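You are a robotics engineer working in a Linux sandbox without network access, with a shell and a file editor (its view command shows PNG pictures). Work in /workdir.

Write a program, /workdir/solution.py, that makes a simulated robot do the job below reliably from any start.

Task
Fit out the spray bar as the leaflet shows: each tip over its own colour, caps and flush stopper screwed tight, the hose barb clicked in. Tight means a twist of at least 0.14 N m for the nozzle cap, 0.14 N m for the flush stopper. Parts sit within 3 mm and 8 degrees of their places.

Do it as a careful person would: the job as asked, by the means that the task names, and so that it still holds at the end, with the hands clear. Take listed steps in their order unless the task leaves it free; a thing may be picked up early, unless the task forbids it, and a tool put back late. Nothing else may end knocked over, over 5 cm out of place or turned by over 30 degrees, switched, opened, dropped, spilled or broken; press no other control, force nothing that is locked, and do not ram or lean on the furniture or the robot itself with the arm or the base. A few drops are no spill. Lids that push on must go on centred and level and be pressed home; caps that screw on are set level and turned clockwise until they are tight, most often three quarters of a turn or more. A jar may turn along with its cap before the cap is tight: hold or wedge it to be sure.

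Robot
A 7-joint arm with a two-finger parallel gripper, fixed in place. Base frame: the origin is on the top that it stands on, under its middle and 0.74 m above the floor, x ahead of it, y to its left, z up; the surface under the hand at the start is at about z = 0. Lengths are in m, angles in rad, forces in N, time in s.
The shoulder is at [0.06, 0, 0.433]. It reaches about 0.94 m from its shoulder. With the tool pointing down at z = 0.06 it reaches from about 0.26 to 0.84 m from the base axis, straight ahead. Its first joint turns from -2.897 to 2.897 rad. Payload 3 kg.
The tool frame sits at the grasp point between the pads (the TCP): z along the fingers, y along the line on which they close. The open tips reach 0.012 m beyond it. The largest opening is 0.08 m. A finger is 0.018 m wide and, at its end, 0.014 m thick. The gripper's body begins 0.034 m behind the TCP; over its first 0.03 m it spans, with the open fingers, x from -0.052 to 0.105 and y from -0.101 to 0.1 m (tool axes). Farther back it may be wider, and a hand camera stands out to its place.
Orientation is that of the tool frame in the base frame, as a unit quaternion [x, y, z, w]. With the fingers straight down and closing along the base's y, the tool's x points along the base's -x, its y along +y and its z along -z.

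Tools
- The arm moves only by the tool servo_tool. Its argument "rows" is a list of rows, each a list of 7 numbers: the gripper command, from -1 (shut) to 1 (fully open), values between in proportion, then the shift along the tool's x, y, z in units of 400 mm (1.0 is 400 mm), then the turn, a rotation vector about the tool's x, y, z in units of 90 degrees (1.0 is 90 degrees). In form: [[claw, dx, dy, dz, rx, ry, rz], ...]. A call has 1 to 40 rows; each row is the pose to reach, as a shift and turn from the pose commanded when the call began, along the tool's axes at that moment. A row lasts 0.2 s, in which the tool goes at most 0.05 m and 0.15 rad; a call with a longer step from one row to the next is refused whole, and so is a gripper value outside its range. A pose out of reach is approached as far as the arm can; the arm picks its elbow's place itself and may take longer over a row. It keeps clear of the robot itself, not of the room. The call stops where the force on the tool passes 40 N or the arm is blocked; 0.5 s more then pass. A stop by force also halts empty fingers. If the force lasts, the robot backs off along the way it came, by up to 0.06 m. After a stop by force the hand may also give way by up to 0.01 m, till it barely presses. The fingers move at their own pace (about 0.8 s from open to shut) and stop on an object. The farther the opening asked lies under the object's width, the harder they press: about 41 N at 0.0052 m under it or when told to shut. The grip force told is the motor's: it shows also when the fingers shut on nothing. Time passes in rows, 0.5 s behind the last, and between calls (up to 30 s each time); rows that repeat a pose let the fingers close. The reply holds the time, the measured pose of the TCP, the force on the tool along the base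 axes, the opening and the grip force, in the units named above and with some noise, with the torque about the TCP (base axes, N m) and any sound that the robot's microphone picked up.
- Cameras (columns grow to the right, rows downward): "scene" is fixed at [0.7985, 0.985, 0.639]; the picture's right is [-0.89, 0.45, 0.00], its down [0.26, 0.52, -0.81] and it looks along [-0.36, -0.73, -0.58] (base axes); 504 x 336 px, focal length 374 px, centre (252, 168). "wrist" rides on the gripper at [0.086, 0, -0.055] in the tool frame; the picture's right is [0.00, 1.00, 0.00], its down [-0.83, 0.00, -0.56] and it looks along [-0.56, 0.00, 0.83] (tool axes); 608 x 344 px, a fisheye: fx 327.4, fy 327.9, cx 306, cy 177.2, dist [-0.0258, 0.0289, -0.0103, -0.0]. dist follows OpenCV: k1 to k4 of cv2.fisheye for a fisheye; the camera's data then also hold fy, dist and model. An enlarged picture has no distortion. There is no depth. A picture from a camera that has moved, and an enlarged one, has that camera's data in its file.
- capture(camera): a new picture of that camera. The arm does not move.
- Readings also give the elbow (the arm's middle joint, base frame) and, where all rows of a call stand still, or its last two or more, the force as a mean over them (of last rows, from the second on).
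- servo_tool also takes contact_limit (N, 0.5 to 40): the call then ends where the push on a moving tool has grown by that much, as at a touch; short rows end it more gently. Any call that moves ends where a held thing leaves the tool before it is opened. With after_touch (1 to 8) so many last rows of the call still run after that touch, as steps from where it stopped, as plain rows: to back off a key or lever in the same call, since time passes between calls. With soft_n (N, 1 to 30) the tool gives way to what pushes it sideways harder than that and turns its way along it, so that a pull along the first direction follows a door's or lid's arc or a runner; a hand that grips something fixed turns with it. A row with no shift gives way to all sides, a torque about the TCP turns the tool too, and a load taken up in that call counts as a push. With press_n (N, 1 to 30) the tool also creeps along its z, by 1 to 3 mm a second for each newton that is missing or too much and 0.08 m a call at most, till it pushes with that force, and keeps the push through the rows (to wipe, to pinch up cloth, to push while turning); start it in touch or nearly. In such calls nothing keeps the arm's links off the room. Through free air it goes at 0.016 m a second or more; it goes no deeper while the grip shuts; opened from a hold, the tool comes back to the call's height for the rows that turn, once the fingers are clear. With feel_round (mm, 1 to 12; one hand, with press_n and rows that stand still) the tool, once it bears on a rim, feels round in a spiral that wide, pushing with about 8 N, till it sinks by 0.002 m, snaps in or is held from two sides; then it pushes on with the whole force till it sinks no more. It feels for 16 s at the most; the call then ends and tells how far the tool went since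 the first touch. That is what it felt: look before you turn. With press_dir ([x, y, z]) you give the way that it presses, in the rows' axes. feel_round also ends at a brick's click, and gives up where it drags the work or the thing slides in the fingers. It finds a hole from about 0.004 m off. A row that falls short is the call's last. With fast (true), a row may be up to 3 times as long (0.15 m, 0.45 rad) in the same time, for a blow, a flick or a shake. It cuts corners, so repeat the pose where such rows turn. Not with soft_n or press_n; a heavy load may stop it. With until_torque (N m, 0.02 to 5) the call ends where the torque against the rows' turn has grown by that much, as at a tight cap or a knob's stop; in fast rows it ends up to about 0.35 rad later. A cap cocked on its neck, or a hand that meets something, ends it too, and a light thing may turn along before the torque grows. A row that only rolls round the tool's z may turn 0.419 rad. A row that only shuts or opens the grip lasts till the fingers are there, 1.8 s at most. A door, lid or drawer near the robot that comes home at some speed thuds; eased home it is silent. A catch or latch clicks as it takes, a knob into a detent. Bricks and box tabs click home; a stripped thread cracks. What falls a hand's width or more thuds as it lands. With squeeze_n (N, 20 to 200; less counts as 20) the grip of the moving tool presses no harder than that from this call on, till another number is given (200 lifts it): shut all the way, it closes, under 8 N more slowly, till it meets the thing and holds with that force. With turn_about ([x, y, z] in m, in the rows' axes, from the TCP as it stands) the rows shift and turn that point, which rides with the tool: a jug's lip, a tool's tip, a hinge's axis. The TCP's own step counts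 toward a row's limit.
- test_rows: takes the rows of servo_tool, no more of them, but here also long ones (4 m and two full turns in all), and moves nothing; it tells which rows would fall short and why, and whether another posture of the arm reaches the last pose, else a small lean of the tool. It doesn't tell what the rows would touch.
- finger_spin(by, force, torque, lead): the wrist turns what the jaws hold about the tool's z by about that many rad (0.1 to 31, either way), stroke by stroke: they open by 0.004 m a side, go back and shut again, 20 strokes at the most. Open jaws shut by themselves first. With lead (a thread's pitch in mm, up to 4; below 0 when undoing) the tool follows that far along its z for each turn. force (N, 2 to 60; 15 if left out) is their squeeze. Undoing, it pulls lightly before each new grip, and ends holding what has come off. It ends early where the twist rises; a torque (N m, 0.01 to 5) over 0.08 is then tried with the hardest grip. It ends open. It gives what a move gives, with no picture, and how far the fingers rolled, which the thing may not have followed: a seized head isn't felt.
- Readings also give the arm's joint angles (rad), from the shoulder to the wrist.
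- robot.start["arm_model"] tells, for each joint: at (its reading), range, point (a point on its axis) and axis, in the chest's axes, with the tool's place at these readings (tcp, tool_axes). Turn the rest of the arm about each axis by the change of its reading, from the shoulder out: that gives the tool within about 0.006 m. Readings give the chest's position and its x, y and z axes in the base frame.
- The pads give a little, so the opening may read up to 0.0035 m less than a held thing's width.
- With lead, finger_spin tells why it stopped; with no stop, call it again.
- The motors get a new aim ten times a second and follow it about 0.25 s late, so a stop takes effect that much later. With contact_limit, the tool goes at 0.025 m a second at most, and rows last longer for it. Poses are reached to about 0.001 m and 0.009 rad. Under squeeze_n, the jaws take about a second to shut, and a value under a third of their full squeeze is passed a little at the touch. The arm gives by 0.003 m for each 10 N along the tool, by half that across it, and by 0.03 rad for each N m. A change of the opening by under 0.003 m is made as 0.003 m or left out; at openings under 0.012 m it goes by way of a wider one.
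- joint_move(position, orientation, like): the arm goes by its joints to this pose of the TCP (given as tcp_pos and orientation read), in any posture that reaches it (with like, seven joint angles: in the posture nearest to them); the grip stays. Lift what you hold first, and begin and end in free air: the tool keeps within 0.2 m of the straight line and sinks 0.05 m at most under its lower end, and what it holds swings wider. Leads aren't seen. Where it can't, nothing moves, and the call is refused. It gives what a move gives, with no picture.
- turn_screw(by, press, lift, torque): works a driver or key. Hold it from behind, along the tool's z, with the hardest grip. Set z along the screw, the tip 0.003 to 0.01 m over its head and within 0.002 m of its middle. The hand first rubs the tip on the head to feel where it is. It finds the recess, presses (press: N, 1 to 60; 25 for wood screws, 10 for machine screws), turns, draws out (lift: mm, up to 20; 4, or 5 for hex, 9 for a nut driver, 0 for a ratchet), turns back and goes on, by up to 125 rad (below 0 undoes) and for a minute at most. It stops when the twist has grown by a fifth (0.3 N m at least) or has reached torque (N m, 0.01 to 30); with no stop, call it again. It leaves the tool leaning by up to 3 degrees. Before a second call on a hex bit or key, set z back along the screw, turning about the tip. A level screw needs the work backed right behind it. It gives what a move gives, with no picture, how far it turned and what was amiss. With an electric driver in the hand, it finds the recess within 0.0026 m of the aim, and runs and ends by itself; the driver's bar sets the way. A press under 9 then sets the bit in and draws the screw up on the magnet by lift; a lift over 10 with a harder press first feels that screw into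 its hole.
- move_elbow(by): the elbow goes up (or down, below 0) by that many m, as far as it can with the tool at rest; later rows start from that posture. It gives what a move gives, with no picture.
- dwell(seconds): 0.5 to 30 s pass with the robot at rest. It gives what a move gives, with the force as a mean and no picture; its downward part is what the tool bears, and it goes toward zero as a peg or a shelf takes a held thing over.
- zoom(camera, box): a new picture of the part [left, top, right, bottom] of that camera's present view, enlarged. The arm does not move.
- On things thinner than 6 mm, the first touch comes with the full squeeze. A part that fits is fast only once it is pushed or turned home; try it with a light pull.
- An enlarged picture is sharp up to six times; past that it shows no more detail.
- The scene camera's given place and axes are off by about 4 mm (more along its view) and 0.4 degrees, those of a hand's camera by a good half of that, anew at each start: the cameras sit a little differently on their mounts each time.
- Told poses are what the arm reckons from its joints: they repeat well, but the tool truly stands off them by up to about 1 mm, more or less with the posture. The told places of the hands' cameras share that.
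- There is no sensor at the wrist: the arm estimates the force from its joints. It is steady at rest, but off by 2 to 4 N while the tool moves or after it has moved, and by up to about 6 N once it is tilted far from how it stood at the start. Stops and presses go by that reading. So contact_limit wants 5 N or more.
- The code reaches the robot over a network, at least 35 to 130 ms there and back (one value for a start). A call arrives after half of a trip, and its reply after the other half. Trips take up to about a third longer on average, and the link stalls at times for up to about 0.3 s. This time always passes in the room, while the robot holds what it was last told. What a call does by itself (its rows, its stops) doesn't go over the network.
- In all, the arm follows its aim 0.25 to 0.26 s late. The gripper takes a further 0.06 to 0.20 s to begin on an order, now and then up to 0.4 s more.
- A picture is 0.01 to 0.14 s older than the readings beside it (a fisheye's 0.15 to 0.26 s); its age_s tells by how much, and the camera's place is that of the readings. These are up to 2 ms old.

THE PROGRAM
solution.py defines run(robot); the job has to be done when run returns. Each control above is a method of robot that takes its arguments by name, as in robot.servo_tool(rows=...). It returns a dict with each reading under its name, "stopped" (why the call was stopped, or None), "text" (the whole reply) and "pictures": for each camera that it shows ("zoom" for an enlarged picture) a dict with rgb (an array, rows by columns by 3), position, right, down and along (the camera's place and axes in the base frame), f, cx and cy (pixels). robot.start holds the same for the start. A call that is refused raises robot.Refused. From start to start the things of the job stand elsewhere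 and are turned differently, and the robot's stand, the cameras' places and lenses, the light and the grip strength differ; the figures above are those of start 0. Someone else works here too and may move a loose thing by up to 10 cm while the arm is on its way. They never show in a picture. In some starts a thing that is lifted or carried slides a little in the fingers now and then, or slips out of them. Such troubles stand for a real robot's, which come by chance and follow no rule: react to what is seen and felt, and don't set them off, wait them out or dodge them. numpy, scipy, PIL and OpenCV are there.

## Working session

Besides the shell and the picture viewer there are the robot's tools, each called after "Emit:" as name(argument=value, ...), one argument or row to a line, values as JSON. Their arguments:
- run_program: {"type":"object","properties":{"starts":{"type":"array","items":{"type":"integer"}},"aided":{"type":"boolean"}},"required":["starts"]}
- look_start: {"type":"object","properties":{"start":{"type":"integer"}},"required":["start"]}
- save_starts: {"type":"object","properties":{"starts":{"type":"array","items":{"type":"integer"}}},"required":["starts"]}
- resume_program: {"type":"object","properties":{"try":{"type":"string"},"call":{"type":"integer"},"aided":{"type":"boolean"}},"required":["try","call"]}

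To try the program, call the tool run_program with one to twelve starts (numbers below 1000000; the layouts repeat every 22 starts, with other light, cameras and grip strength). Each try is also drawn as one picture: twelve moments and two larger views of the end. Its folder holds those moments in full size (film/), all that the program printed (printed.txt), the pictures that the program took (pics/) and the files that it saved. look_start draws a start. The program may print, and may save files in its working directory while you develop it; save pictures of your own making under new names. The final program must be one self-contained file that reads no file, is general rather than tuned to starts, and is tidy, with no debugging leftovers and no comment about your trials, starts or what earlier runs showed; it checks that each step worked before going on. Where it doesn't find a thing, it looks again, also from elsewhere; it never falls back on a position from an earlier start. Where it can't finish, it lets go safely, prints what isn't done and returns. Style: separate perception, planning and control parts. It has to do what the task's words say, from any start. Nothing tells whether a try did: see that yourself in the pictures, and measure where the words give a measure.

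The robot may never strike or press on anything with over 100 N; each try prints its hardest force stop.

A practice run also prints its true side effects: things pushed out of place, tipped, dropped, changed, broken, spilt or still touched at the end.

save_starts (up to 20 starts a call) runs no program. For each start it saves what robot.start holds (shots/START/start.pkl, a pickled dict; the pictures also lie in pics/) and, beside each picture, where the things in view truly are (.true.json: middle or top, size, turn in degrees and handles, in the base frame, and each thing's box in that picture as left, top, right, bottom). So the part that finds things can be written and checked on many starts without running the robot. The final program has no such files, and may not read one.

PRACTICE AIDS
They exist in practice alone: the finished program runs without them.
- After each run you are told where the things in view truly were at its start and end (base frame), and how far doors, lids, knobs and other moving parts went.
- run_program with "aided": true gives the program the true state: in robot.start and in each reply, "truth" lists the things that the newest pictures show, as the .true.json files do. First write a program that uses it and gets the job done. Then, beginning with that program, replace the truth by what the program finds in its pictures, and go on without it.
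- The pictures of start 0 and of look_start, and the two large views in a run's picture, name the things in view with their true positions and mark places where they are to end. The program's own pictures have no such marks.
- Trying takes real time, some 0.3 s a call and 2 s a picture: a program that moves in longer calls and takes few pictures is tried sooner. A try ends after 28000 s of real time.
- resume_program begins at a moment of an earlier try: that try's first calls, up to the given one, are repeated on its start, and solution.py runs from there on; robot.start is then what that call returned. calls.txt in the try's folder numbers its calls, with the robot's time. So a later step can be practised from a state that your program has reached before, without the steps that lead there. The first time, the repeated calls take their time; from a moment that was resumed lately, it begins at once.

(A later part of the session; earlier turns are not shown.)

```bash
cd /workdir && cat src/c_see.py
```

```text
# ---------------------------------------------------------------------------- perception

# Colours are judged against the table's: hue (degrees, from red over yellow) and its leeway.
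HUES = {"red": (15, 27), "orange": (55, 13), "brass": (80, 13), "yellow": (80, 13),
        "green": (180, 35), "blue": (243, 24), "purple": (292, 22)}


def soft(x):
    return np.clip(0.5 + 0.5 * x, 0, 1)


def tones(rgb):
    """Redness, yellowness and lightness of each pixel, as logarithms."""
    r, g, b = cv2.split(np.log(cv2.GaussianBlur(rgb.astype(np.float32), (0, 0), 0.8) + 12))
    return cv2.merge([r - g, (r + g) / 2 - b, (r + g + b) / 3])


def sample(image, pixels):
    """The image's values at the pixels; zero outside it."""
    grid = np.asarray(pixels, np.float32).reshape(-1, 2)
    rows = np.resize(grid, (len(grid) // 1000 + 1, 1000, 2)) if len(grid) else np.zeros((1, 1, 2), np.float32)
    values = cv2.remap(image, rows, None, cv2.INTER_LINEAR)
    return values.reshape(-1, *image.shape[2:])[:len(grid)].reshape(*np.shape(pixels)[:-1], *image.shape[2:])


class Eye:
    """The hand's camera: where it sits on the tool, and how it sees the table's colour."""

    def __init__(self, start):
        picture = start["pictures"]["wrist"]
        axes = Rotation.from_matrix(np.array([picture[k] for k in ("right", "down", "along")]).T).as_matrix()
        self.told = tool_pose(start).inverse() @ Pose(np.array(picture["position"]), axes)
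        self.mount = self.told
        self.f, self.centre = picture["f"], np.array([picture["cx"], picture["cy"]])
        self.frame = np.array(picture["rgb"].shape[1::-1])
        self.table = np.array([0.07, 0.22, 4.9], np.float32)

    def learn_table(self, views):
        """Of the colours that fill much of the pictures, the table's is the yellowest."""
        values = np.vstack([tones(view.rgb)[::4, ::4].reshape(-1, 3) for view in views])
        values = values[values[:, 2] > 3.9]
        tries = values[::len(values) // 400 + 1]
        alike = np.linalg.norm(values[None, :, :2] - tries[:, None, :2], axis=2) < 0.035
        shares = alike.mean(axis=1)
        chosen = alike[np.argmax(np.where(shares >= min(0.06, shares.max()), tries[:, 1], -np.inf))]
        for _ in range(4):
            self.table = np.median(values[chosen], axis=0)
            chosen = np.linalg.norm(values[:, :2] - self.table[:2], axis=1) < 0.045

    def box(self, tool, target, half):
        """The part of the picture that shows the target and what lies within half of it."""
        way = (tool @ self.mount).local(target)
        middle = self.centre + self.f * angle_between(way, UP) * unit(way[:2])
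        size = np.clip(self.f * np.arctan(half / np.linalg.norm(way)), 40, self.frame[1] / 2)
        middle = np.clip(middle, size, self.frame - size)
        return [float(v) for v in (*(middle - size), *(middle + size))]


class View:
    """An enlarged picture from the hand, with the tool's pose and opening when it was taken."""

    def __init__(self, picture, tool, gap, eye):
        self.rgb, self.f = np.asarray(picture["rgb"]), picture["f"]
        self.centre = np.array([picture["cx"], picture["cy"]])
        self.frame = np.array(self.rgb.shape[1::-1])
        self.tool, self.gap, self.eye = tool, gap, eye
        self._evidence = {}

    @property
    def camera(self):
        return self.tool @ self.eye.mount

    def project(self, points):
        local = self.camera.local(points)
        return local[..., :2] / np.maximum(local[..., 2:], 0.01) * self.f + self.centre

    def rays(self, pixels):
        way = (np.asarray(pixels, float) - self.centre) / self.f
        return unit(np.concatenate([way, np.ones_like(way[..., :1])], -1) @ self.camera.R.T)

    def on_level(self, pixels, height):
        rays, origin = self.rays(pixels), self.camera.p
        return origin + rays * (height - origin[2]) / np.minimum(rays[..., 2:], -0.05)

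    def scale(self, point):
        """Pixels for each metre at that point."""
        return self.f / max(self.camera.local(point)[2], 0.02)

    def holds(self, pixels, margin=0):
        return np.all((pixels >= margin) & (pixels < self.frame - 1 - margin), axis=-1)

    @property
    def fingers(self):
        return fingers(self.tool, self.gap)

    def cover(self, solids, grow=0):
        """The pixels that the solids take up, grown by so many pixels."""
        mask = np.zeros(self.rgb.shape[:2], np.uint8)
        for piece, pose in solids:
            pixels = np.clip(self.project(pose.apply(piece.points)), -2e4, 2e4)
            cv2.fillConvexPoly(mask, cv2.convexHull(np.round(pixels).astype(np.int32)), 1)
        return cv2.dilate(mask, np.ones((2 * int(grow) + 1,) * 2, np.uint8)) > 0

    @cached_property
    def tone(self):
        return tones(self.rgb) - self.eye.table

    @cached_property
    def backdrop(self):
        """The lightness of what lies round each pixel, within some 4 cm."""
        width = int(np.clip(9 * self.frame[0] / (0.07 * self.scale(self.on_level(self.frame / 2, 0))), 12, 150))
        small = cv2.resize(self.tone[..., 2], (width, width), interpolation=cv2.INTER_AREA)
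        return cv2.resize(ndimage.percentile_filter(small, 60, size=9, mode="reflect"), tuple(self.frame))

    def evidence(self, paint):
        """How much each pixel looks like that paint, from 0 to 1."""
        if paint not in self._evidence:
            self._evidence[paint] = self._judge(paint).astype(np.float32)
        return self._evidence[paint]

    def _judge(self, paint):
        red, yellow, light = cv2.split(self.tone)
        if paint in HUES:
            hue, leeway = np.radians(HUES[paint])
            off = np.abs(wrap(np.arctan2(yellow + 0.1, red + 0.04) - hue))
            return soft((np.hypot(red + 0.04, yellow + 0.1) - 0.38) / 0.1) * soft((leeway - off) / 0.08)
        if paint == "table":
            return soft((0.075 - np.hypot(red, yellow - 0.05 * np.minimum(light, 0))) / 0.03) * soft((light + 1.1) / 0.1)
        if paint == "paper":
            return soft((0.05 - np.hypot(red + 0.04, yellow + 0.14)) / 0.02) * soft((light + 0.4) / 0.1)
        grey = soft((0.12 - np.hypot(red + 0.07, (yellow + 0.18) / 2)) / 0.03)
        if paint == "white":
            lift = light - self.backdrop
            return grey * soft((-0.085 - yellow) / 0.03) * soft((yellow + 0.205) / 0.04 + lift / 0.2)
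        if paint == "black":
            return grey * soft((self.backdrop - light - 0.45) / 0.15)
        return grey * soft((-0.65 - light) / 0.15)


def outline(view, thing, others):
    """Points on the part of a thing's outline that shows, with their pixels and outward normals."""
    step, origin = 0.7 * MM * view.scale(thing.middle), view.camera.p
    found = []
    for piece in (p for p in thing.kind.pieces if p.paint):
        points = thing.pose.apply(piece.points)
        pixels = view.project(points)
        order = cv2.convexHull(pixels.astype(np.float32), returnPoints=False)[:, 0]
        order = np.append(order, order[0])
        sides = np.diff(pixels[order], axis=0)
        run = np.append(0, np.cumsum(np.linalg.norm(sides, axis=1)))
        at = np.arange(step / 2, run[-1], max(step, 1.5))
        along = unit(sides[np.searchsorted(run, at) - 1])
        points = np.stack([np.interp(at, run, c) for c in points[order].T], 1)
        found.append((points, np.stack([along[:, 1], -along[:, 0]], 1), np.full(len(at), id(piece))))
    points, normals, owner = (np.concatenate(column) for column in zip(*found))
    pixels, depth = view.project(points), np.linalg.norm(points - origin, axis=1)
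    outside, inside = view.rays(pixels + 0.4 * step * normals), view.rays(pixels - 0.4 * step * normals)
    shown = view.holds(pixels, 6)
    for piece, pose in thing.solids + list(others):
        entry = piece.entry(pose.local(origin), outside @ pose.R)
        limit = np.inf if piece.paint == thing.kind.paint else depth
        shown &= (entry >= limit) | (owner == id(piece))
    for piece, pose in view.fingers:
        for rays in (outside, inside):
            shown &= np.isinf(piece.entry(pose.local(origin), rays @ pose.R))
    return points[shown], pixels[shown], normals[shown]


def find_edges(view, paint, pixels, normals, reach):
    """How far outward of each pixel the paint ends, within reach, and how clear that edge is."""
    width = 3
    steps = np.arange(-int(reach) - 2 * width, int(reach) + 2 * width + 1)
    lines = pixels[:, None] + steps[:, None] * normals[:, None]
    tone = sample(view.tone, lines)
    profile = -tone[..., 2] / 0.6 if paint in ("black", "bore") else sample(view.evidence(paint), lines)
    drop = ndimage.correlate1d(profile, np.r_[np.ones(width), 0, -np.ones(width)] / width, axis=1)
    drop = np.where(view.holds(lines, width + 1), drop, 0)[:, 2 * width:-2 * width]
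    near = np.exp(-0.5 * (steps[2 * width:-2 * width] / max(reach, 1)) ** 2)
    rows, best = np.arange(len(pixels)), np.argmax(drop * near, axis=1)
    colour = sample(view.rgb.astype(np.float32), lines)
    change = np.linalg.norm(ndimage.gaussian_filter1d(colour, 0.8, axis=1, order=1), axis=2)
    window = best[:, None] + 2 * width + np.arange(-width, width + 1)
    peak = window[rows, np.argmax(change[rows[:, None], window] * np.hanning(2 * width + 7)[3:-3], axis=1)]
    a, b, c = (change[rows, peak + k] for k in (-1, 0, 1))
    shift = np.clip(0.5 * (a - c) / np.minimum(a - 2 * b + c, -1e-6), -0.5, 0.5)
    return steps[peak] + shift, soft((drop[rows, best] - 0.3) / 0.15)


def edge_terms(view, thing, others, span):
    """For each outline point: how it follows the thing's motion, how far off its edge is, and how clear."""
    points, pixels, normals = outline(view, thing, others)
    if len(points) < 12:
        return np.zeros((1, 7)), np.zeros(1), np.zeros(1), np.ones(1)
    scale = view.scale(thing.middle)
    offsets, clear = find_edges(view, thing.kind.paint, pixels, normals, max(span * scale, 2))
    local = view.camera.local(points)
    slope = np.column_stack([normals, -np.sum(normals * local[:, :2], 1) / local[:, 2]]) @ view.camera.R.T
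    J = np.column_stack([slope, np.cross(points - thing.middle, slope), np.ones(len(points))])
    return J, offsets * local[:, 2] / view.f, clear, np.full(len(points), 1 / scale)


def fit(views, thing, spread, axes=np.eye(3), others=(), reach=3 * MM):
    """Moves a thing till its outline lies on the pictures' edges.

    spread tells how far its middle (m) and its turn (rad) may be off, along and about the axes.
    """
    kind, pose, match = thing.kind, thing.pose, 0.0
    stiffness = np.diag(np.append(1 / np.square(spread), (0.06 * MM) ** -2))
    stiffness[:3, :3], stiffness[3:6, 3:6] = (axes @ s @ axes.T for s in (stiffness[:3, :3], stiffness[3:6, 3:6]))
    for span in np.geomspace(reach, 0.4 * MM, 7):
        now = Thing(kind, pose)
        terms = [edge_terms(view, now, others, span) for view in views]
        J, offsets, clear, pixel = (np.concatenate(column) for column in zip(*terms))
        drift = np.concatenate([now.middle - thing.middle, rotvec_of(pose.R @ thing.pose.R.T), [0]])
        move, tolerance = np.zeros(7), np.maximum(max(span / 3, 0.25 * MM), 0.8 * pixel)
        for _ in range(5):
            weight = clear / (1 + ((offsets - J @ move) / tolerance) ** 2) ** 2 / tolerance ** 2
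            move = np.linalg.solve(J.T @ (J * weight[:, None]) + stiffness, J.T @ (weight * offsets) - stiffness @ drift)
        pose = pose.turned(move[3:6], now.middle).shifted(move[:3])
        match = float(np.mean(clear * (np.abs(offsets - J @ move) < np.maximum(0.4 * MM, 1.2 * pixel))))
    return Thing(kind, pose, match)


def search(view, kind, poses, reach, hidden=None):
    """The one of the poses that, slid level by up to reach, covers the kind's paint best."""
    middle = poses[0].apply(kind.centre)
    zoom = min(1.0, 1.6 / MM / view.scale(middle))
    half, slide = (int(np.ceil(zoom * view.scale(middle) * 1.2 * d)) for d in (kind.size + 3 * MM, reach))
    corner = zoom * view.project(middle) - half
    warp = np.column_stack([zoom * np.eye(2), slide - corner])
    evidence = view.evidence(kind.paint)
    if kind is SEAL:
        evidence = np.maximum(evidence, small_holes(evidence > 0.5, (6 * MM * view.scale(middle)) ** 2 * np.pi))
    seen = ~view.cover(view.fingers) if hidden is None else ~(hidden | view.cover(view.fingers))
    vote = cv2.warpAffine(cv2.GaussianBlur((2 * evidence - 1) * seen, (0, 0), 0.4 / zoom), warp, (2 * (half + slide) + 1,) * 2)
    best = (-np.inf,)
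    for pose in poses:
        mask = np.zeros((2 * half + 1,) * 2, np.uint8)
        for piece in sorted(kind.pieces, key=lambda p: -np.linalg.norm(pose.apply(p.points.mean(0)) - view.camera.p)):
            pixels = zoom * view.project(pose.apply(piece.points)) - corner
            cv2.fillConvexPoly(mask, cv2.convexHull(np.round(16 * pixels).astype(np.int32)), int(bool(piece.paint)), shift=4)
        _, score, _, at = cv2.minMaxLoc(cv2.matchTemplate(vote, mask.astype(np.float32), cv2.TM_CCORR))
        best = max(best, (score, pose, mask, at), key=lambda b: b[0])
    _, pose, mask, (u, v) = best
    patch = vote[v:v + 2 * half + 1, u:u + 2 * half + 1]
    near = cv2.dilate(mask, np.ones((2 * int(3 * MM * zoom * view.scale(middle)) + 1,) * 2, np.uint8)) > 0
    both, inside = np.sum((patch > 0) & (mask > 0)), mask > 0
    either = both + np.sum((patch < 0) & inside) + np.sum((patch > 0) & near & ~inside) + 0.3 * np.sum((patch == 0) & inside)
    old = pose.apply(kind.centre)
    new = view.on_level(view.project(old) + (np.array([u, v]) - slide) / zoom, old[2])
    return Thing(kind, pose.shifted(new - old), both / max(either, 1))


def small_holes(mask, area):
    _, labels, stats, _ = cv2.connectedComponentsWithStats((~mask).astype(np.uint8), connectivity=4)
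    return ((stats[:, cv2.CC_STAT_AREA] < area)[labels] & ~mask).astype(np.float32)


def resting_poses(kind, rest, place):
    tilt, spin = np.radians(rest)
    sweep = 360 if abs(np.sin(tilt)) > 0.1 else 180 if kind.winged else 1
    return [kind.resting(place, turn(yaw * UP) @ turn([tilt, 0, 0]) @ turn(spin * UP))
            for yaw in np.radians(np.arange(0, sweep, 12))]
```

```bash
cd /workdir && cat src/d_find.py src/e_kin.py
```

```text
@dataclass(eq=False)
class Bar:
    pose: Pose
    paints: dict             # each nozzle's knob colour
    offsets: dict            # how far each port was seen off its nominal place

    def mouth(self, port, depth=0.0):
        """The point on a port's axis, so many mm under its rim."""
        return self.pose.apply(np.array([port.along, 0, port.top - depth]) * MM) + self.offsets.get(port, 0)

    @property
    def solids(self):
        return [(piece, self.pose) for piece in BAR]

    @property
    def level(self):
        return self.pose.p[2]


def from_above(views, points, image_of):
    """The mean of what the views show at the points, and whether any of them shows it."""
    total, count = 0.0, 0.0
    for view in views:
        seen = (~view.cover(view.fingers, 3)).astype(np.float32)
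        pixels = view.project(points)
        total, count = total + sample(image_of(view) * seen, pixels), count + sample(seen, pixels)
    return (total / np.maximum(count, 0.5)).astype(np.float32), count > 0.5


def level_grid(middle, half, cell):
    ticks = np.arange(-round(half / cell), round(half / cell) + 1) * cell
    return middle + np.stack([*np.meshgrid(ticks, ticks), np.zeros((len(ticks),) * 2)], -1)


def find_bar(views):
    """Finds the long dark body with three coloured knobs on one side, to about a centimetre."""
    cell, paints = 4 * MM, [paint for paint in HUES if paint in TIPS]
    grid, local = level_grid(np.array([0, 0, 0.04]), 1.1, cell), level_grid(np.zeros(3), 0.24, cell)
    dark, _ = from_above(views, grid, lambda v: v.evidence("dark"))
    colour, _ = from_above(views, grid, lambda v: np.max([v.evidence(paint) for paint in paints], axis=0))
    best = (0.0, None)
    for angle in np.radians(np.arange(0, 360, 2)):
        x, y, _ = np.moveaxis(local @ turn(angle * UP), -1, 0)
        body = (np.abs(x) < 0.2) & (np.abs(y) < 0.012)
        beside = (np.abs(x) < 0.235) & (np.abs(np.abs(y) - 0.03) < 0.01) | (np.abs(np.abs(x) - 0.225) < 0.012) & (np.abs(y) < 0.02)
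        knobs = np.any([np.hypot(x - p.along * MM, y - KNOB[1]) < 0.007 for p in NOZZLES], axis=0)
        score = (cv2.filter2D(dark, -1, body / body.sum() - beside / beside.sum())
                 + cv2.filter2D(colour, -1, 0.5 * knobs / knobs.sum()))
        _, top, _, (u, v) = cv2.minMaxLoc(score)
        if top > best[0]:
            best = (top, Pose(grid[v, u] * [1, 1, 0], turn(angle * UP)))
    return Bar(best[1], {}, {}) if best[0] > 0.75 else None


def read_knob(views, bar, port):
    patch = level_grid(bar.pose.apply(KNOB + [port.along * MM, 0, 0.008]), 0.008, MM)
    shares = {paint: from_above(views, patch, lambda v: v.evidence(paint))[0].mean() for paint in TIPS}
    paint = max(shares, key=shares.get)
    return paint if shares[paint] > 0.25 else None


@dataclass(eq=False)
class Sighting:
    """A port's bore as one view shows it: its middle in the camera's axes."""
    view: View
    port: Port
    place: np.ndarray


def find_bore(view, bar, port, reach):
    """Finds the black disc of an empty port within reach of where it should be."""
    middle, circle = bar.mouth(port, CHAMFER), ring(port.bore * MM, 0, 72)
    grid = level_grid(middle, reach + 10 * MM, 0.25 * MM)
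    radius = np.linalg.norm(level_grid(np.zeros(3), 9 * MM, 0.25 * MM), axis=-1) / MM - port.bore
    disc, rim = radius < 0, (radius > 0.3) & (radius < 2.5)
    light = np.minimum(sample(view.tone[..., 2], view.project(grid)), -0.9)
    _, contrast, _, (u, v) = cv2.minMaxLoc(cv2.filter2D(light, -1, rim / rim.sum() - disc / disc.sum()))
    middle, scale = grid[v, u], view.scale(middle)
    for span in (1.2 * MM, 0.6 * MM, 0.4 * MM):
        pixels = view.project(middle + circle)
        along = unit(np.roll(pixels, -1, 0) - np.roll(pixels, 1, 0))
        normals = along[:, ::-1] * [1, -1]
        normals *= np.sign(np.sum(normals * (pixels - pixels.mean(0))))
        offsets, clear = find_edges(view, "bore", pixels, normals, span * scale)
        J = np.column_stack([normals, np.sum(normals * (pixels - pixels.mean(0)), axis=1)]) * clear[:, None]
        move = least_squares(lambda m: J @ m - offsets * clear, np.zeros(3), loss="cauchy", f_scale=0.1 * MM * scale).x
        distance = np.linalg.norm(middle - view.camera.p) / (1 + move[2])
        middle = view.camera.p + distance * view.rays(view.project(middle) + move[:2])
    agreed = np.mean((clear > 0.5) & (np.abs(J @ move - offsets * clear) < 0.25 * MM * scale))
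    return Sighting(view, port, view.camera.local(middle)) if contrast > 0.2 and agreed > 0.5 else None


def calibrate(eye, bar, sightings):
    """Finds the camera's true seat on the hand together with the bar's place, from bores seen from many sides."""
    def unpack(x):
        mount = eye.told @ Pose(x[:3], turn(x[3:6]))
        pose = Pose(bar.pose.p * [1, 1, 0] + x[6:9], turn(x[9] * UP) @ bar.pose.R)
        return mount, Bar(pose, bar.paints, dict(zip(PORTS, x[10:].reshape(-1, 3))))

    def misfit(x):
        mount, trial = unpack(x)
        errors = [x / spread]
        for s in sightings:
            place = (s.view.tool @ mount).local(trial.mouth(s.port, CHAMFER))
            errors.append((place[:2] / place[2] - s.place[:2] / s.place[2]) * place[2] / (0.2 * MM))
        return np.concatenate(errors)

    spread = np.concatenate([[2.5 * MM, 2.5 * MM, 6 * MM], [0.005] * 3, [0.05, 0.05, 0.6 * MM, 0.2], [0.2 * MM] * 3 * len(PORTS)])
    solution = least_squares(misfit, np.zeros(len(spread)), x_scale=spread, loss="soft_l1", f_scale=2.0)
    eye.mount, bar = unpack(solution.x)
    return bar, solution.fun[len(spread):].reshape(-1, 2)


def find_leaflet(views, bar):
    """The leaflet stands on the table and faces the bar. Finds the pose that covers its paper best."""
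    def probes(border):
        across, up = np.meshgrid(np.linspace(-1, 1, 9), np.linspace(0, 1, 5))
        half, side = LEAFLET_WIDTH / 2, np.array([1.0, 0, 0])
        lower = np.linspace(-half + border, half - border, 16)[:, None] * side
        flank = np.linspace(0.1, 0.9, 8)[:, None] * LEAFLET_SLOPE
        inner = [lower + border * unit(LEAFLET_SLOPE)] + [flank + s * (half - border) * side for s in (-1, 1)]
        outer = [lower + [0, border, 0]] + [flank + s * (half + border) * side for s in (-1, 1)]
        return np.vstack(inner + outer), np.repeat([1.0, -1.0], 32)

    def best_of(places, angles, border):
        points, signs = probes(border)
        scores = np.zeros((len(angles), len(places)))
        for view in views:
            vote = (view.evidence("paper") - view.evidence("table")) * ~view.cover(view.fingers)
            vote = cv2.GaussianBlur(vote, (0, 0), 0.3 * border * view.scale(bar.pose.p))
            for score, angle in zip(scores, angles):
                score += sample(vote, view.project(places[:, None] + points @ turn(angle * UP).T)) @ signs
        a, p = np.unravel_index(np.argmax(scores), scores.shape)
        return scores[a, p], places[p], angles[a]

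    places = level_grid(bar.pose.p, 0.45, 0.02).reshape(-1, 3)
    facing = [(places[(bar.pose.p - places) @ flat(angle + np.pi / 2) > 0.05], [angle]) for angle in np.radians(np.arange(0, 360, 8))]
    score, place, angle = max((best_of(*choice, 0.025) for choice in facing), key=lambda found: found[0])
    for step in (6 * MM, 2 * MM):
        score, place, angle = best_of(level_grid(place, 4 * step, step).reshape(-1, 3), angle + 3 * step * np.arange(-4, 5), 3 * MM + step)
    return Pose(place, turn(angle * UP)) if score > 20 else None


def fit_firmly(views, thing, firm, loose, **options):
    """Fits with the firm spread, unless the loose one explains the pictures clearly better."""
    first = fit(views, thing, firm, **options)
    second = fit(views, thing, loose, **options) if first.match < 0.9 else first
    return second if second.match > first.match + 0.08 else first


def crossing(views, points):
    """Where the views' lines of sight through the points meet, and by how much they miss each other."""
    origins = np.array([view.camera.p for view in views])
    across = np.array([np.eye(3) - np.outer(ray, ray) for ray in unit(np.array(points) - origins)])
    point = np.linalg.solve(across.sum(0) + 1e-3 * np.eye(3), np.einsum("nij,nj->i", across, origins) + 1e-3 * points[0])
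    return point, np.linalg.norm(np.einsum("nij,nj->ni", across, point - origins), axis=1).max()


def identify(views, kind, place, others, reach):
    """The likeliest way in which a part of the kind lies within reach of the place."""
    hidden = [view.cover(others, 0.8 * MM * view.scale(place)) for view in views]
    found = []
    for rest in kind.rests:
        guesses = [search(view, kind, resting_poses(kind, rest, place), reach, mask) for view, mask in zip(views, hidden)]
        guess = max(guesses, key=lambda thing: thing.match)
        if guess.match > 0.3:
            middle, miss = crossing(views, [thing.middle for thing in guesses])
            if miss < 2.5 * MM and min(thing.match for thing in guesses) > 0.3:
                guess = Thing(kind, guess.pose.shifted(middle - guess.middle), guess.match)
            thing = fit_firmly(views, guess, (4 * MM, 4 * MM, 4 * MM, 0.005, 0.005, 0.2), (4 * MM, 4 * MM, 4 * MM, 0.08, 0.08, 0.2), others=others)
            usual = 1.0 if rest == kind.rests[0] else 0.92
            found.append(Thing(kind, thing.pose, np.sqrt(thing.match * guess.match) * usual * marks_agree(views, thing)))
    return max(found, key=lambda thing: thing.match, default=None)


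def marks_agree(views, thing):
    """A cap's outline is the same either way up; its closed end shows a small dark hole in a plain face."""
    if thing.kind is not CAP or abs(thing.pose.axis[2]) < 0.8:
        return 1.0
    height = 20 * MM if thing.pose.axis[2] > 0 else 0
    hole, face, rim = (np.mean([np.median(sample(view.tone[..., 2], view.project(thing.pose.apply(ring(radius * MM, height)))))
                                for view in views]) for radius in (5, 9.5, 13.4))
    closed = face - hole > 0.15 and abs(face - rim) < 0.15
    return 1.0 if closed == (height > 0) else 0.7


def spot(view, kind, level, others):
    """All parts of the kind that a view shows clear of the known solids."""
    hidden = view.cover(list(others) + view.fingers, 1.5 * MM * view.scale(view.on_level(view.frame / 2, level)) + 1)
    mask = (view.evidence(kind.paint) > 0.5) & ~hidden
    count, labels, stats, middles = cv2.connectedComponentsWithStats(mask.astype(np.uint8))
    things = []
    for label in sorted(range(1, count), key=lambda label: -stats[label, cv2.CC_STAT_AREA]):
        place = view.on_level(middles[label], level + min(kind.centre[2], 0.01)) * [1, 1, 0] + level * UP
        share = stats[label, cv2.CC_STAT_AREA] / (kind.size * view.scale(place)) ** 2
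        red, yellow, _ = np.median(view.tone[labels == label], axis=0) if 0.25 < share < 6 else (np.nan,) * 3
        if not 0.25 < share < 6 or (kind.paint in ("brass", "yellow") and (red - 0.1 * yellow > 0.07) != (kind.paint == "brass")):
            continue
        thing = identify([view], kind, place, others, 0.8 * kind.size + 6 * MM)
        if thing and thing.match > 0.4 and all(np.linalg.norm(thing.middle - t.middle) > kind.size for t in things):
            things.append(thing)
    return things


def visible_share(view, thing, others):
    """How much of a thing's outline the view can show."""
    return len(outline(view, thing, others)[0]) * 0.7 * MM / (4.5 * thing.kind.size)


def paint_agrees(view, thing, others):
    """How well the pixels in a thing's paint agree with those where it should show among the others."""
    half = 1.5 * thing.kind.size * view.scale(thing.middle)
    pixels = view.project(thing.middle) + np.stack(np.meshgrid(*[np.linspace(-half, half, 110)] * 2), -1).reshape(-1, 2)
    rays, solids = view.rays(pixels), thing.solids + list(others) + view.fingers
    entries = np.array([piece.entry(pose.local(view.camera.p), rays @ pose.R) for piece, pose in solids])
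    painted = np.array([piece.paint == thing.kind.paint for piece, _ in solids])
    expected = painted[entries.argmin(0)] & np.isfinite(entries.min(0))
    seen = sample(view.evidence(thing.kind.paint), pixels) > 0.5
    return np.sum(expected & seen) / max(np.sum(expected | seen), 1)


def fit_in_hand(view, load, others):
    """Where a held part truly sits in the fingers, given where it was thought to; it may have slid or swung."""
    axes, spread = view.tool.R, (1.5 * MM, 0.4 * MM, 1.5 * MM, 0.25 if load.kind is SEAL else 0.03, 0.1, 0.05)
    thing = Thing(load.kind, view.tool @ load.pose)
    best = fit_firmly([view], thing, (0.4 * MM, 0.3 * MM, 0.2 * MM, 0.02, 0.008, 0.03), spread, axes=axes, others=others, reach=2.5 * MM)
    if best.match < 0.7:
        for swing, x, z in itertools.product((0, -0.2, 0.2, -0.45, 0.45), (0, -4 * MM, 4 * MM), (0, -4 * MM, 4 * MM)):
            start = thing.pose.turned(swing * axes[:, 1], view.tool.apply([0, 0, 0.006])).shifted(axes @ [x, 0, z])
            other = fit([view], Thing(load.kind, start), spread, axes, others, 2.5 * MM)
            best = other if other.match > best.match + 0.1 else best
            if best.match > 0.8:
                break
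    return in_hand(best, view.tool)


def in_hand(thing, tool):
    return Thing(thing.kind, tool.inverse() @ thing.pose, thing.match)


def seal_shows(view, seal, site):
    """How well the view agrees with a seal lying flat on its strainer, and how well with a bare strainer."""
    strainer = min(site.fitted, key=lambda other: np.linalg.norm(other.middle - seal.middle))
    return [paint_agrees(view, strainer, site.bar.solids + solids) for solids in (seal.solids, [])]


def sits_right(view, thing, site):
    """The part as the view shows it, if it sits level where it should; else None."""
    if thing.kind is SEAL:
        covered, bare = seal_shows(view, thing, site)
        return thing if covered > max(0.55, bare + 0.1) else None
    seen = fit([view], thing, (0.4 * MM, 0.4 * MM, 2 * MM, 0.03, 0.03, 0.15), others=site.fixtures, reach=2.5 * MM)
    off = seen.pose.p - thing.pose.p
    if seen.match > 0.55 and np.hypot(*off[:2]) < 2 * MM and abs(off[2]) < 2 * MM and angle_between(seen.pose.axis, UP) < 0.1:
        return Thing(thing.kind, Pose(thing.pose.p, turn(heading(seen.pose.R[:, 0]) * UP)), seen.match)
    return None


class Site:
    """What is known of the workplace so far."""

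    def __init__(self):
        self.bar, self.leaflet = None, None
        self.loose, self.fitted, self.bumps = [], [], []

    @property
    def fixtures(self):
        """The solids that stay where they are, and may hide a loose part."""
        leaflet = [(LEAFLET, self.leaflet)] if self.leaflet else []
        return STAND + self.bar.solids + leaflet + [solid for thing in self.fitted for solid in thing.solids]

    def around(self, thing):
        """The solids near a thing, without its own."""
        near = [other for other in self.loose if other is not thing and np.linalg.norm(other.middle - thing.middle) < 0.1]
        return self.fixtures + [solid for other in near for solid in other.solids]

    @contextlib.contextmanager
    def also(self, thing):
        """Counts a part in for a while that may or may not sit on its port."""
        self.fitted.append(thing)
        try:
            yield
        finally:
            self.fitted.remove(thing)

    def seat(self, kind, port, stage=0):
        return Pose(self.bar.mouth(port, kind.depths[stage]), np.eye(3))

    def note(self, thing):
        """Adds a part, in place of those that were seen there before."""
        same = [other for other in self.loose if np.linalg.norm((other.middle - thing.middle)[:2]) < max(other.kind.size, thing.kind.size)]
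        if all(other.kind is thing.kind or other.match < thing.match for other in same):
            self.loose = [other for other in self.loose if other not in same] + [thing]

    def take_in(self, view):
        for kind in KINDS:
            for thing in spot(view, kind, self.bar.level + (0.01 if kind is SEAL else 0.002), self.fixtures):
                if thing.match > (0.7 if kind is SEAL else 0.55):
                    self.note(thing)

    def forget(self, thing):
        self.loose = [other for other in self.loose if other is not thing]


# ---------------------------------------------------------------------------- planning

def stacked(poses):
    return np.array([pose.p for pose in poses]), np.array([pose.R for pose in poses])


class Kinematics:
    """Forward and inverse kinematics, for many postures at once."""

    def __init__(self, start):
        model = start["arm_model"]
        chest = Pose(np.array(start["chest position"]), np.array(start["chest axes"]).T)
        self.at = np.array(model["at"])
        self.low, self.high = np.array(model["range"]).T
        self.points = chest.apply(model["point"])
        self.axes = unit(np.array(model["axis"]) @ chest.R.T)
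        self.tool = Pose(chest.apply(model["tcp"]), Rotation.from_quat(start["orientation"]).as_matrix())
        self.skew = np.array([np.cross(np.eye(3), a) for a in self.axes])

    def forward(self, q):
        """Tool places, tool axes, and a point on and the way of each joint's axis."""
        q = np.atleast_2d(q) - self.at
        n = len(q)
        R, t = np.tile(np.eye(3), (n, 1, 1)), np.zeros((n, 3))
        points, axes = np.empty((n, 7, 3)), np.empty((n, 7, 3))
        for j, K in enumerate(self.skew):
            points[:, j], axes[:, j] = R @ self.points[j] + t, R @ self.axes[j]
            a = q[:, j, None, None]
            R = R @ (np.eye(3) + np.sin(a) * K + (1 - np.cos(a)) * (K @ K))
            t = points[:, j] - R @ self.points[j]
        return R @ self.tool.p + t, R @ self.tool.R, points, axes

    def inverse(self, poses, seed=None):
        """Postures for the poses, with the elbow high or near the seed, and which of them hold."""
        p, R = stacked(poses)
        if seed is not None:
            return self._solve(p, R, np.broadcast_to(seed, (len(p), 7)))
        q, ok = self._solve(p, R, self._upright(p, R))
        for swivel in (0.8, -0.8):
            left = np.flatnonzero(~ok)
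            if len(left):
                q[left], ok[left] = self._solve(p[left], R[left], self._upright(p[left], R[left]) + swivel * np.array([-0.7, 0, 1, 0, -0.5, 0, 0]))
        return q, ok

    def strain(self, q):
        """How near the postures come to the joints' stops, or to a sideways elbow."""
        slack = np.minimum(q - self.low, self.high - q)
        return np.sum(np.maximum(0, 1 - slack / 0.3) ** 2, axis=-1) + 0.3 * q[..., 2] ** 2

    def _solve(self, p, R, q):
        low, high = self.low + 0.06, self.high - 0.06
        q = np.clip(q, low, high)
        rest = q.copy()
        for step in range(60):
            tp, tR, points, axes = self.forward(q)
            error = np.hstack([p - tp, 0.3 * rotvec_of(R @ tR.transpose(0, 2, 1))])
            size = np.linalg.norm(error, axis=1)
            if step == 59 or (step > 8 and size.max() < 1e-4):
                break
            J = np.concatenate([np.cross(axes, tp[:, None] - points), 0.3 * axes], 2).transpose(0, 2, 1)
            error *= np.minimum(1, 0.1 / np.maximum(size, 1e-9))[:, None]
            pull = np.zeros_like(q)
            if step < 40:
                pull[:, 2] = 0.3 * (rest[:, 2] - q[:, 2])
                pull += 0.5 * (np.clip(q, low + 0.15, high - 0.15) - q)
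            free = np.ones_like(q)
            for _ in range(2):
                Jf = J * free[:, None]
                gain = Jf.transpose(0, 2, 1) @ np.linalg.inv(Jf @ Jf.transpose(0, 2, 1) + 1e-4 * np.eye(6))
                move = pull * free + (gain @ (error[..., None] - Jf @ pull[..., None]))[..., 0]
                free = free * ~(((q <= low) & (move < 0)) | ((q >= high) & (move > 0)))
            q = np.clip(q + np.clip(move, -0.4, 0.4), low, high)
        return q, size < 5e-4

    def _upright(self, p, R):
        wrist = p - 0.207 * R[:, :, 2] - self.points[0]
        swing = np.arctan2(wrist[:, 1], wrist[:, 0])
        out = np.clip((np.hypot(wrist[:, 0], wrist[:, 1]) - 0.25) / 0.5, 0, 1)
        yaw = np.arctan2(-R[:, 1, 0], -R[:, 0, 0])
        middle = (self.low[6] + self.high[6]) / 2
        zero = np.zeros(len(p))
        return np.stack([swing, 1.3 * out - 0.2, zero, 2.85 - 1.9 * out, zero, 0.4 + 0.6 * out,
                         middle + wrap(swing - yaw - middle)], 1)
```

```bash
cd /workdir && cat src/f_plan.py
```

```text
def skin(piece, step):
    """Points all over a piece's surface, about a step apart."""
    dots = [piece.points]
    for triangle in piece.points[ConvexHull(piece.points).simplices]:
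        n = int(np.ceil(2 * np.linalg.norm(triangle - np.roll(triangle, 1, 0), axis=1).max() / step))
        dots.append(np.array([(i, j, n - i - j) for i in range(n + 1) for j in range(n + 1 - i)]) @ triangle / n)
    dots = np.vstack(dots)
    tree, wanted = cKDTree(dots), np.ones(len(dots), bool)
    for k, dot in enumerate(dots):
        if wanted[k]:
            wanted[[near for near in tree.query_ball_point(dot, 0.8 * step) if near > k and near >= len(piece.points)]] = False
    return dots[wanted]


FINGER_SKIN = skin(FINGER, 6 * MM)
HAND_SKIN = np.vstack([skin(piece, 17 * MM) for piece in HAND])
WRIST_BALLS = np.array([[0, 0, -130, 47], [0, -60, -135, 35], [0, 0, -170, 52], [0, 0, -210, 56], [0, 0, -250, 52]]) * MM
FAR = 0.03


def hand_balls(gap, load=None):
    """The hand at that opening, and what it holds, as balls in the tool's frame: x, y, z and radius."""
    finger = FINGER_SKIN + [0, gap / 2, 0]
    parts = [(finger, 0), (finger * [1, -1, 1], 0), (HAND_SKIN, 3 * MM)]
    if load is not None:
        parts.append((load.pose.apply(load.kind.points[::4]), 0))
    return np.vstack([np.column_stack([points, np.full(len(points), radius)]) for points, radius in parts] + [WRIST_BALLS])


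class Room:
    """What the hand and the arm have to keep clear of: the table at its level, and solids with their padding."""

    def __init__(self, level, solids, padded=()):
        self.level, self.lumps = level, []
        for (piece, pose), padding in [(s, 0.0) for s in solids] + [(s, 0.012) for s in padded]:
            points, normals = pose.apply(piece.points), piece.planes[:, :3] @ pose.R.T
            self.lumps.append((points.min(0) - padding, points.max(0) + padding,
                               normals, piece.planes[:, 3] - normals @ pose.p - padding))

    def distance(self, points, radii):
        """The least gap between the solids and each row of balls, up to FAR."""
        gaps = np.full(points.shape[:2], FAR)
        reach = radii + FAR
        low, high = (points - reach[:, None]).min(1), (points + reach[:, None]).max(1)
        for lump_low, lump_high, normals, offsets in self.lumps:
            rows = np.flatnonzero(np.all((high > lump_low) & (low < lump_high), axis=1))
            row, ball = np.nonzero(points[rows, :, 2] - reach < lump_high[2])
            near = points[rows[row], ball]
            keep = np.all((near + reach[ball, None] > lump_low) & (near - reach[ball, None] < lump_high), axis=1)
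            at = rows[row[keep]], ball[keep]
            gaps[at] = np.minimum(gaps[at], (near[keep] @ normals.T + offsets).max(1) - radii[at[1]])
        return gaps.min(1)

    def hand_gaps(self, p, R, balls):
        """For each tool pose: the gap to the solids and the gap to the table."""
        points = p[:, None] + balls[:, :3] @ R.transpose(0, 2, 1)
        return self.distance(points, balls[:, 3]), (points[..., 2] - balls[:, 3]).min(1) - self.level

    def arm_gaps(self, points, axes):
        """For each posture: the gap between the wrist or forearm and anything else."""
        wrist, elbow, side = points[:, 5], points[:, 3], axes[:, 5]
        balls = np.stack([wrist + share * (elbow - wrist) + s * side for share in (0, 0.2, 0.45) for s in (-0.07, 0, 0.07)], 1)
        radii = np.full(balls.shape[1], 0.06)
        return np.minimum(self.distance(balls, radii), (balls[..., 2] - radii).min(1) - self.level)

    def in_sight(self, origin, targets):
        """The share of the targets that no solid hides from the origin."""
        points = origin + np.linspace(0.15, 0.985, 60)[:, None] * (np.atleast_2d(targets) - origin)[:, None]
        return float(np.mean(self.distance(points, np.zeros(60)) > 0))


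@dataclass(eq=False)
class Way:
    """A way in from free air to a working pose, in straight stretches."""
    poses: list              # the first lies in free air, the last is the working pose
    gap: float               # the fingers' opening on the way
    cost: float
    note: object = None
    posture: np.ndarray = None

    def steps(self, length=8 * MM):
        counts = [int(np.ceil(a.gap_to(b)[0] / length)) for a, b in zip(self.poses, self.poses[1:])]
        return [Pose(a.p + k / n * (b.p - a.p), b.R) for a, b, n in zip(self.poses, self.poses[1:], counts)
                for k in range(n)] + self.poses[-1:]


def crowding(gaps, wanted=8 * MM):
    return 3 * np.maximum(0, 1 - gaps / wanted) ** 2


def within_finger(x, z):
    """How far a point lies within the finger's outline, as seen along the line on which it closes."""
    return np.minimum(np.minimum(0.009 - np.abs(x), 0.012 - z), (0.0188 - np.abs(x) - z) / np.sqrt(2))


def pad_seat(hold, axis, up, height):
    """Where on the pads (x, z of the tool) a hold's middle should lie, and how firm that is (0 to 1).

    axis and up are the part's axis and the vertical in the tool's axes; height is the hold's above the floor.
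    """
    middle, length = np.mean(hold.span) * MM, np.ptp(hold.span) * MM
    seats = np.stack(np.meshgrid(np.arange(-9, 9.1, 0.5), [0], np.arange(-3, 12.1, 0.5)), -1).reshape(-1, 3) * MM
    tips = FINGER.points[FINGER.points[:, 2] > -0.01] * [1, 0, 1]
    along, above = (tips[None] - seats[:, None]) @ axis + middle, (tips[None] - seats[:, None]) @ up + height
    allowed = (along.min(1) >= hold.lowest * MM) & (above.min(1) > 0.8 * MM)
    line = seats[:, None] + np.linspace(-0.5, 0.5, 7)[:, None] * length * axis
    inside = np.minimum(within_finger(line[..., 0], line[..., 2]), line[..., 2] + 0.005)
    firmness = np.clip(inside / (3 * MM), 0, 1).mean(1) * allowed
    best = np.argmax(firmness - np.linalg.norm(seats - [0, 0, 0.006], axis=1))
    return seats[best], firmness[best]


def closing_lines(thing, hold):
    """The level directions along which the pads may close on a part, each with a cost."""
    axis = thing.pose.axis
    if hold.across:
        spin, leeway = hold.across
        offsets = np.arange(-leeway, leeway + 1, 8)
        lines = [(thing.pose.R @ flat(np.radians(spin + offset)), 0.6 * (offset / max(leeway, 1)) ** 2) for offset in offsets]
    elif abs(axis[2]) > 0.9:
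        lines = [(flat(angle), 0.0) for angle in np.radians(np.arange(0, 180, 10))]
    else:
        lines = [(unit(np.cross(axis, UP)), 0.0)]
    return [(sign * flat(heading(line)), cost + 10 * line[2] ** 2) for line, cost in lines if abs(line[2]) < 0.35 for sign in (1, -1)]


def grasp_poses(thing):
    """Every tool pose that takes the part by one of its holds, with the width held and a cost."""
    standing = thing.standing
    pitches = (0, -12, -24, -36, -46, 12, 24) if standing else range(-48, 31, 6)
    seats = {}
    for rank, hold in enumerate(thing.kind.holds):
        middle = thing.pose.apply(UP * np.mean(hold.span) * MM)
        height = middle[2] - thing.floor + (0.008 if thing.perched else 0)
        for (line, extra), pitch in itertools.product(closing_lines(thing, hold), pitches):
            R = tool_axes(heading(line) - np.pi / 2, np.radians(pitch))
            key = rank, *np.round(thing.pose.axis @ R, 1), pitch
            if key not in seats:
                seats[key] = pad_seat(hold, thing.pose.axis @ R, R[2], height)
            seat, firmness = seats[key]
            if firmness > 0.15:
                cost = extra + 1.2 * rank + 2.5 * (1 - firmness) + (abs(pitch) / 20 if standing else (pitch / 50) ** 2)
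                yield Pose(middle - R @ seat, R), hold.width * MM, cost


def pinch_poses(thing):
    """Tool poses that pinch the part anywhere between two opposite bulges, with the width held and a cost."""
    points = thing.pose.apply(np.vstack([skin(piece, 1.5 * MM) for piece in thing.kind.pieces]))
    first = heading(thing.pose.R[:, 0] if thing.standing else thing.pose.axis)
    for yaw, pitch in itertools.product(first + np.radians(np.arange(0, 360, 10)), (0, -16, -32, -46, 14, 28)):
        R = tool_axes(yaw, np.radians(pitch))
        tips = thing.floor - (FINGER.points @ R[2]).min()
        places = np.array([thing.middle * [1, 1, 0] + ahead * MM * flat(yaw) + (tips + above * MM) * UP
                           for ahead in np.arange(-22.5, 23, 2.5) for above in (1, 4, 7, 11)])
        x, y, z = np.moveaxis((points @ R)[None] - (places @ R)[:, None], -1, 0)
        depth = within_finger(x, z)
        reach, contact, firmness = [], [], []
        for side in (y, -y):
            reach.append(np.where(depth > -0.8 * MM, side, -np.inf).max(1))
            touching = (side > reach[-1][:, None] - 0.5 * MM) & (depth > 0) & (z > -0.005)
            firmness.append(np.where(touching, depth, 0).max(1))
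            contact.append([np.sum(c * touching, 1) / np.maximum(touching.sum(1), 1) for c in (x, z)])
        firmness, width = np.minimum(*firmness), np.maximum(reach[0] + reach[1], MM)
        askew = np.linalg.norm(np.subtract(*contact), axis=0) / width
        costs = 8 * askew + 2.5 * np.maximum(0, 1 - firmness / (5 * MM)) + abs(pitch) / 40
        for k in np.flatnonzero((firmness > 1.8 * MM) & (askew < 0.35) & (width > 4 * MM)):
            yield Pose(places[k] + R[:, 1] * (reach[0][k] - reach[1][k]) / 2, R), round(width[k] / MM) * MM, costs[k]


class Planner:
    """Chooses viewpoints, grasps, placings and routes in a room."""

    def __init__(self, kinematics, room, posture):
        self.kinematics, self.room, self.posture = kinematics, room, posture

    def sift(self, ways, load=None, least=1.2 * MM, doubt=None):
        """Yields those of the ways that the arm can go, roughly the cheapest first."""
        for gap in {way.gap for way in ways}:
            group, balls = [way for way in ways if way.gap == gap], hand_balls(gap)
            poses = list({way.poses[-1]: None for way in group})
            gaps, heights = self.room.hand_gaps(*stacked(poses), balls)
            costs = {pose: cost + (doubt(pose.apply(balls[:, :3])) if doubt else 0)
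                     for pose, cost, free in zip(poses, crowding(gaps), (gaps > least) & (heights > 0)) if free}
            for way in group:
                way.cost += costs.get(way.poses[-1], np.inf)
        ways, served = sorted((way for way in ways if way.cost < np.inf), key=lambda way: way.cost), set()
        while ways := [way for way in ways if way.poses[-1] not in served]:
            batch, ways = ways[:40], ways[40:]
            inner, reached = self.kinematics.inverse([way.poses[-1] for way in batch])
            outer, entered = self.kinematics.inverse([way.poses[0] for way in batch], inner)
            gaps = np.minimum(*(self.room.arm_gaps(*self.kinematics.forward(q)[2:]) for q in (inner, outer)))
            costs = (np.maximum(self.kinematics.strain(inner), self.kinematics.strain(outer)) + crowding(gaps, 0.02)
                     + 0.12 * np.abs(outer - self.posture).max(1) + 0.5 * np.abs(outer - inner).max(1))
            for way, posture, cost in zip(batch, outer, costs):
                way.posture, way.cost = posture, way.cost + cost
            for way in sorted(itertools.compress(batch, reached & entered & (gaps > 0)), key=lambda way: way.cost):
                if way.poses[-1] not in served and self._free(way, load(way) if load else None, least):
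                    served.add(way.poses[-1])
                    yield way
            served.update(way.poses[-1] for way in itertools.compress(batch, ~reached))

    def _free(self, way, load, least):
        p, R = stacked(way.steps())
        gaps = self.room.hand_gaps(p, R, hand_balls(way.gap))[0]
        if load is not None:
            points = p[:, None] + load.pose.apply(load.kind.points[::2]) @ R.transpose(0, 2, 1)
            carried = self.room.distance(points, np.zeros(points.shape[1]))
            if carried.min() < min(carried[-1] - 0.5 * MM, least):
                return False
        return gaps.min() > least and gaps[0] > 6 * MM

    def viewpoints(self, eye, target, distance, tilt, gap, unlike=(), aside=0.0, rolls=(0,), leeway=25):
        """Poses that show the target about tilt degrees off the vertical, from other sides than the rays in unlike.

        The target comes aside degrees under the picture's middle; the camera is rolled by one of the rolls.
        """
        way = eye.told.R @ [0, np.sin(np.radians(aside)), np.cos(np.radians(aside))]
        slant = np.degrees(angle_between(way, UP))
        probes = target + np.vstack([ring(8 * MM, 0, 6), [0, 0, 0]]) + 3 * MM * UP
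        ways = []
        for yaw, more, farther, roll in itertools.product(range(0, 360, 20), (0, -0.5, 0.5, 1, 1.6), (1, 0.8, 1.3), rolls):
            R = tool_axes(np.radians(yaw), np.radians(tilt + more * leeway - slant)) @ turn(np.radians(roll) * way)
            ray = R @ way
            camera = target - farther * distance * ray
            cost = abs(more) + 3 * abs(np.log(farther)) + sum(3 * max(0, 1 - angle_between(ray, other) / 0.8) for other in unlike)
            ways.append(Way([Pose(camera - R @ eye.told.p, R)], gap, cost, camera))
        for way in ways:
            way.cost += np.inf if way.poses[0].p[2] < self.room.level + 0.06 else 0
        found = itertools.islice(self.sift(ways, least=0.015), 30)
        return sorted(found, key=lambda way: way.cost + 5 * (1 - self.room.in_sight(way.note, probes)))

    def grasps(self, thing, poses, doubt=None):
        """Ways to the poses, with the width held as their note: from above, along the fingers or low from the side."""
        ways = []
        for pose, width, cost in poses:
            side = unit(np.cross(pose.R[:, 1], UP))
            tracks = [([0.06 * UP], 0), ([0.06 * UP - 0.035 * pose.axis, -0.035 * pose.axis], 0.6)]
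            tracks += [([0.06 * UP + s * side, 0.003 * UP + s * side, 0.002 * UP], 1.2) for s in (-0.035, 0.035)]
            for (play, narrow), (track, awkward) in itertools.product(((12 * MM, 0), (5 * MM, 0.8)), tracks):
                ways.append(Way([pose.shifted(shift) for shift in track] + [pose], width + play, cost + narrow + awkward, width))
        return self.sift(ways, lambda way: in_hand(thing, way.poses[-1]), doubt=doubt)

    def placings(self, load, width, seat, step=15):
        """Ways that set the held part down in the seat's pose, turned about the vertical as suits the arm.

        Where the fingers can't go all the way down, the way ends a little higher and the part is to drop.
        """
        middle = seat.apply(load.kind.centre)
        goals = [seat.turned(spin * UP, middle) for spin in np.radians(np.arange(0, 360, step))]
        poses = [goal @ load.pose.inverse() for goal in goals]
        (p, R), rises = stacked(poses), np.arange(0, 6.1, 0.5) * MM
        clear = np.array([np.minimum(*self.room.hand_gaps(p + rise * UP, R, hand_balls(width))) > 0.6 * MM for rise in rises])
        ways = [Way([pose.shifted((rise + 0.045) * UP), pose.shifted(rise * UP)], width + 8 * MM,
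                    100 * rise + angle_between(pose.axis, -UP) ** 2, goal)
                for pose, goal, rise, possible in zip(poses, goals, rises[clear.argmax(0)], clear.any(0)) if possible]
        return self.sift(ways, least=0.3 * MM)

    def transfer(self, thing, seat, doubt=None):
        """The cheapest pair of a grasp and a placing that brings a part to its seat, or None."""
        best, placings = (np.inf, None), {}
        for count, grasp in enumerate(self.grasps(thing, grasp_poses(thing), doubt)):
            if grasp.cost + min((way.cost for way in placings.values() if way), default=0) * thing.standing > best[0] - 0.2 or count > 60:
                break
            load = in_hand(thing, grasp.poses[-1])
            key = grasp.note, *np.round(load.pose.axis, 1)
            if key not in placings:
                placings[key] = next(self.placings(load, grasp.note, seat), None)
            if placings.get(key) and grasp.cost + placings[key].cost < best[0]:
                best = (grasp.cost + placings[key].cost, grasp)
        return best[1]

    def route(self, goal, gap, load=None):
        """Postures that lead to the goal posture along straight, free lines of the joints; None if there are none."""
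        balls = hand_balls(gap, load)
        nodes = np.array([self.posture, goal])
        gaps, heights = self._posture_gaps(nodes, balls)
        least, lowest = min(0.012, gaps.min() - 1.5 * MM), min(0.04, heights.min() - 2 * MM)
        if self._line_is_free(*nodes, balls, least, lowest):
            return self._legs(*nodes)
        nodes = np.vstack([nodes, self._stopovers(nodes)])
        lengths = np.abs(nodes[:, None] - nodes).max(2) + 0.8
        checked = set()
        while True:
            before = dijkstra(lengths, indices=0, return_predecessors=True)[1]
            if before[1] < 0:
                return None
            chain = [1]
            while chain[-1]:
                chain.append(before[chain[-1]])
            for b, a in zip(chain, chain[1:]):
                if (a, b) not in checked and not self._line_is_free(nodes[a], nodes[b], balls, least, lowest):
                    lengths[a, b] = np.inf
                    break
                checked.add((a, b))
            else:
                return [leg for a, b in zip(chain[::-1], chain[-2::-1]) for leg in self._legs(nodes[a], nodes[b])]

    def _stopovers(self, ends):
        """Postures over either end, and upright ones between and beside them."""
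        p, R = self.kinematics.forward(ends)[:2]
        lifted = [(Pose(p[k] + rise * UP, R[k]), ends[k]) for k in (0, 1) for rise in (0.05, 0.12, 0.24)]
        for share, height in itertools.product((0, 0.33, 0.67, 1), (0.2, 0.38)):
            seed = ends[0] + share * (ends[1] - ends[0])
            place, axes = (x[0] for x in self.kinematics.forward(seed)[:2])
            for reach in (np.clip(np.hypot(*place[:2]), 0.36, 0.7), 0.42):
                lifted.append((Pose(reach * flat(heading(place)) + height * UP, tool_axes(heading(np.cross(axes[:, 1], UP)))), seed))
        q, ok = self.kinematics.inverse([pose for pose, _ in lifted], np.array([seed for _, seed in lifted]))
        return q[ok]

    def _posture_gaps(self, q, balls):
        p, R, points, axes = self.kinematics.forward(q)
        gaps, heights = self.room.hand_gaps(p, R, balls)
        return np.minimum(gaps, self.room.arm_gaps(points, axes)), heights

    def _line_is_free(self, a, b, balls, least, lowest):
        gaps, heights = self._posture_gaps(np.linspace(a, b, int(np.abs(b - a).max() / 0.03) + 4), balls)
        return gaps.min() >= least and heights.min() >= lowest

    def _legs(self, a, b):
        """Cuts a line of the joints into legs on which the tool goes fairly straight."""
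        p = self.kinematics.forward(np.linspace(a, b, 20))[0]
        if np.linalg.norm(p - np.linspace(p[0], p[-1], len(p)), axis=1).max() < 0.14 and p[:, 2].min() > min(p[[0, -1], 2]) - 0.03:
            return [b]
        return self._legs(a, (a + b) / 2) + self._legs((a + b) / 2, b)


def room_of(site, without=None):
    """The room as far as it is known. Before the bar is found, anything may stand about up to 0.29 m high."""
    if site.bar is None:
        return Room(0.29, STAND)
    things = [thing for thing in site.loose + site.fitted if thing is not without]
    padded = [(piece, site.bar.pose) for piece in BEYOND] + ([(LEAFLET, site.leaflet)] if site.leaflet else [])
    return Room(site.bar.level, STAND + site.bar.solids + site.bumps + [solid for thing in things for solid in thing.solids], padded)


def free_places(site, views, near):
    """Places on bare table, within easy reach and well clear of everything, the handiest first."""
    grid = level_grid(site.bar.pose.p, 0.5, 0.005)
    bare, seen = from_above(views, grid, lambda view: view.evidence("table"))
    room = ndimage.distance_transform_edt(seen & (bare > 0.5)) * 0.005
    places, room = grid[::4, ::4].reshape(-1, 3), room[::4, ::4].ravel()
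    x, y, _ = site.bar.pose.local(places).T
    apart = np.min([np.linalg.norm(places - thing.middle, axis=1) for thing in site.loose] + [np.full(len(places), 0.13)], axis=0)
    costs = (np.linalg.norm(places - near, axis=1) + 3 * np.maximum(0, np.abs(np.hypot(*places[:, :2].T) - 0.52) - 0.1)
             + 8 * np.maximum(0, 0.14 - np.hypot(np.maximum(0, np.abs(x) - 0.2), y)) + 3 * (0.13 - apart)
             + 8 * np.maximum(0, 0.06 - room) + 2 * np.maximum(0, -y - 0.05))
    return places[[k for k in np.argsort(costs) if room[k] > 0.03 and apart[k] > 0.05]]
```

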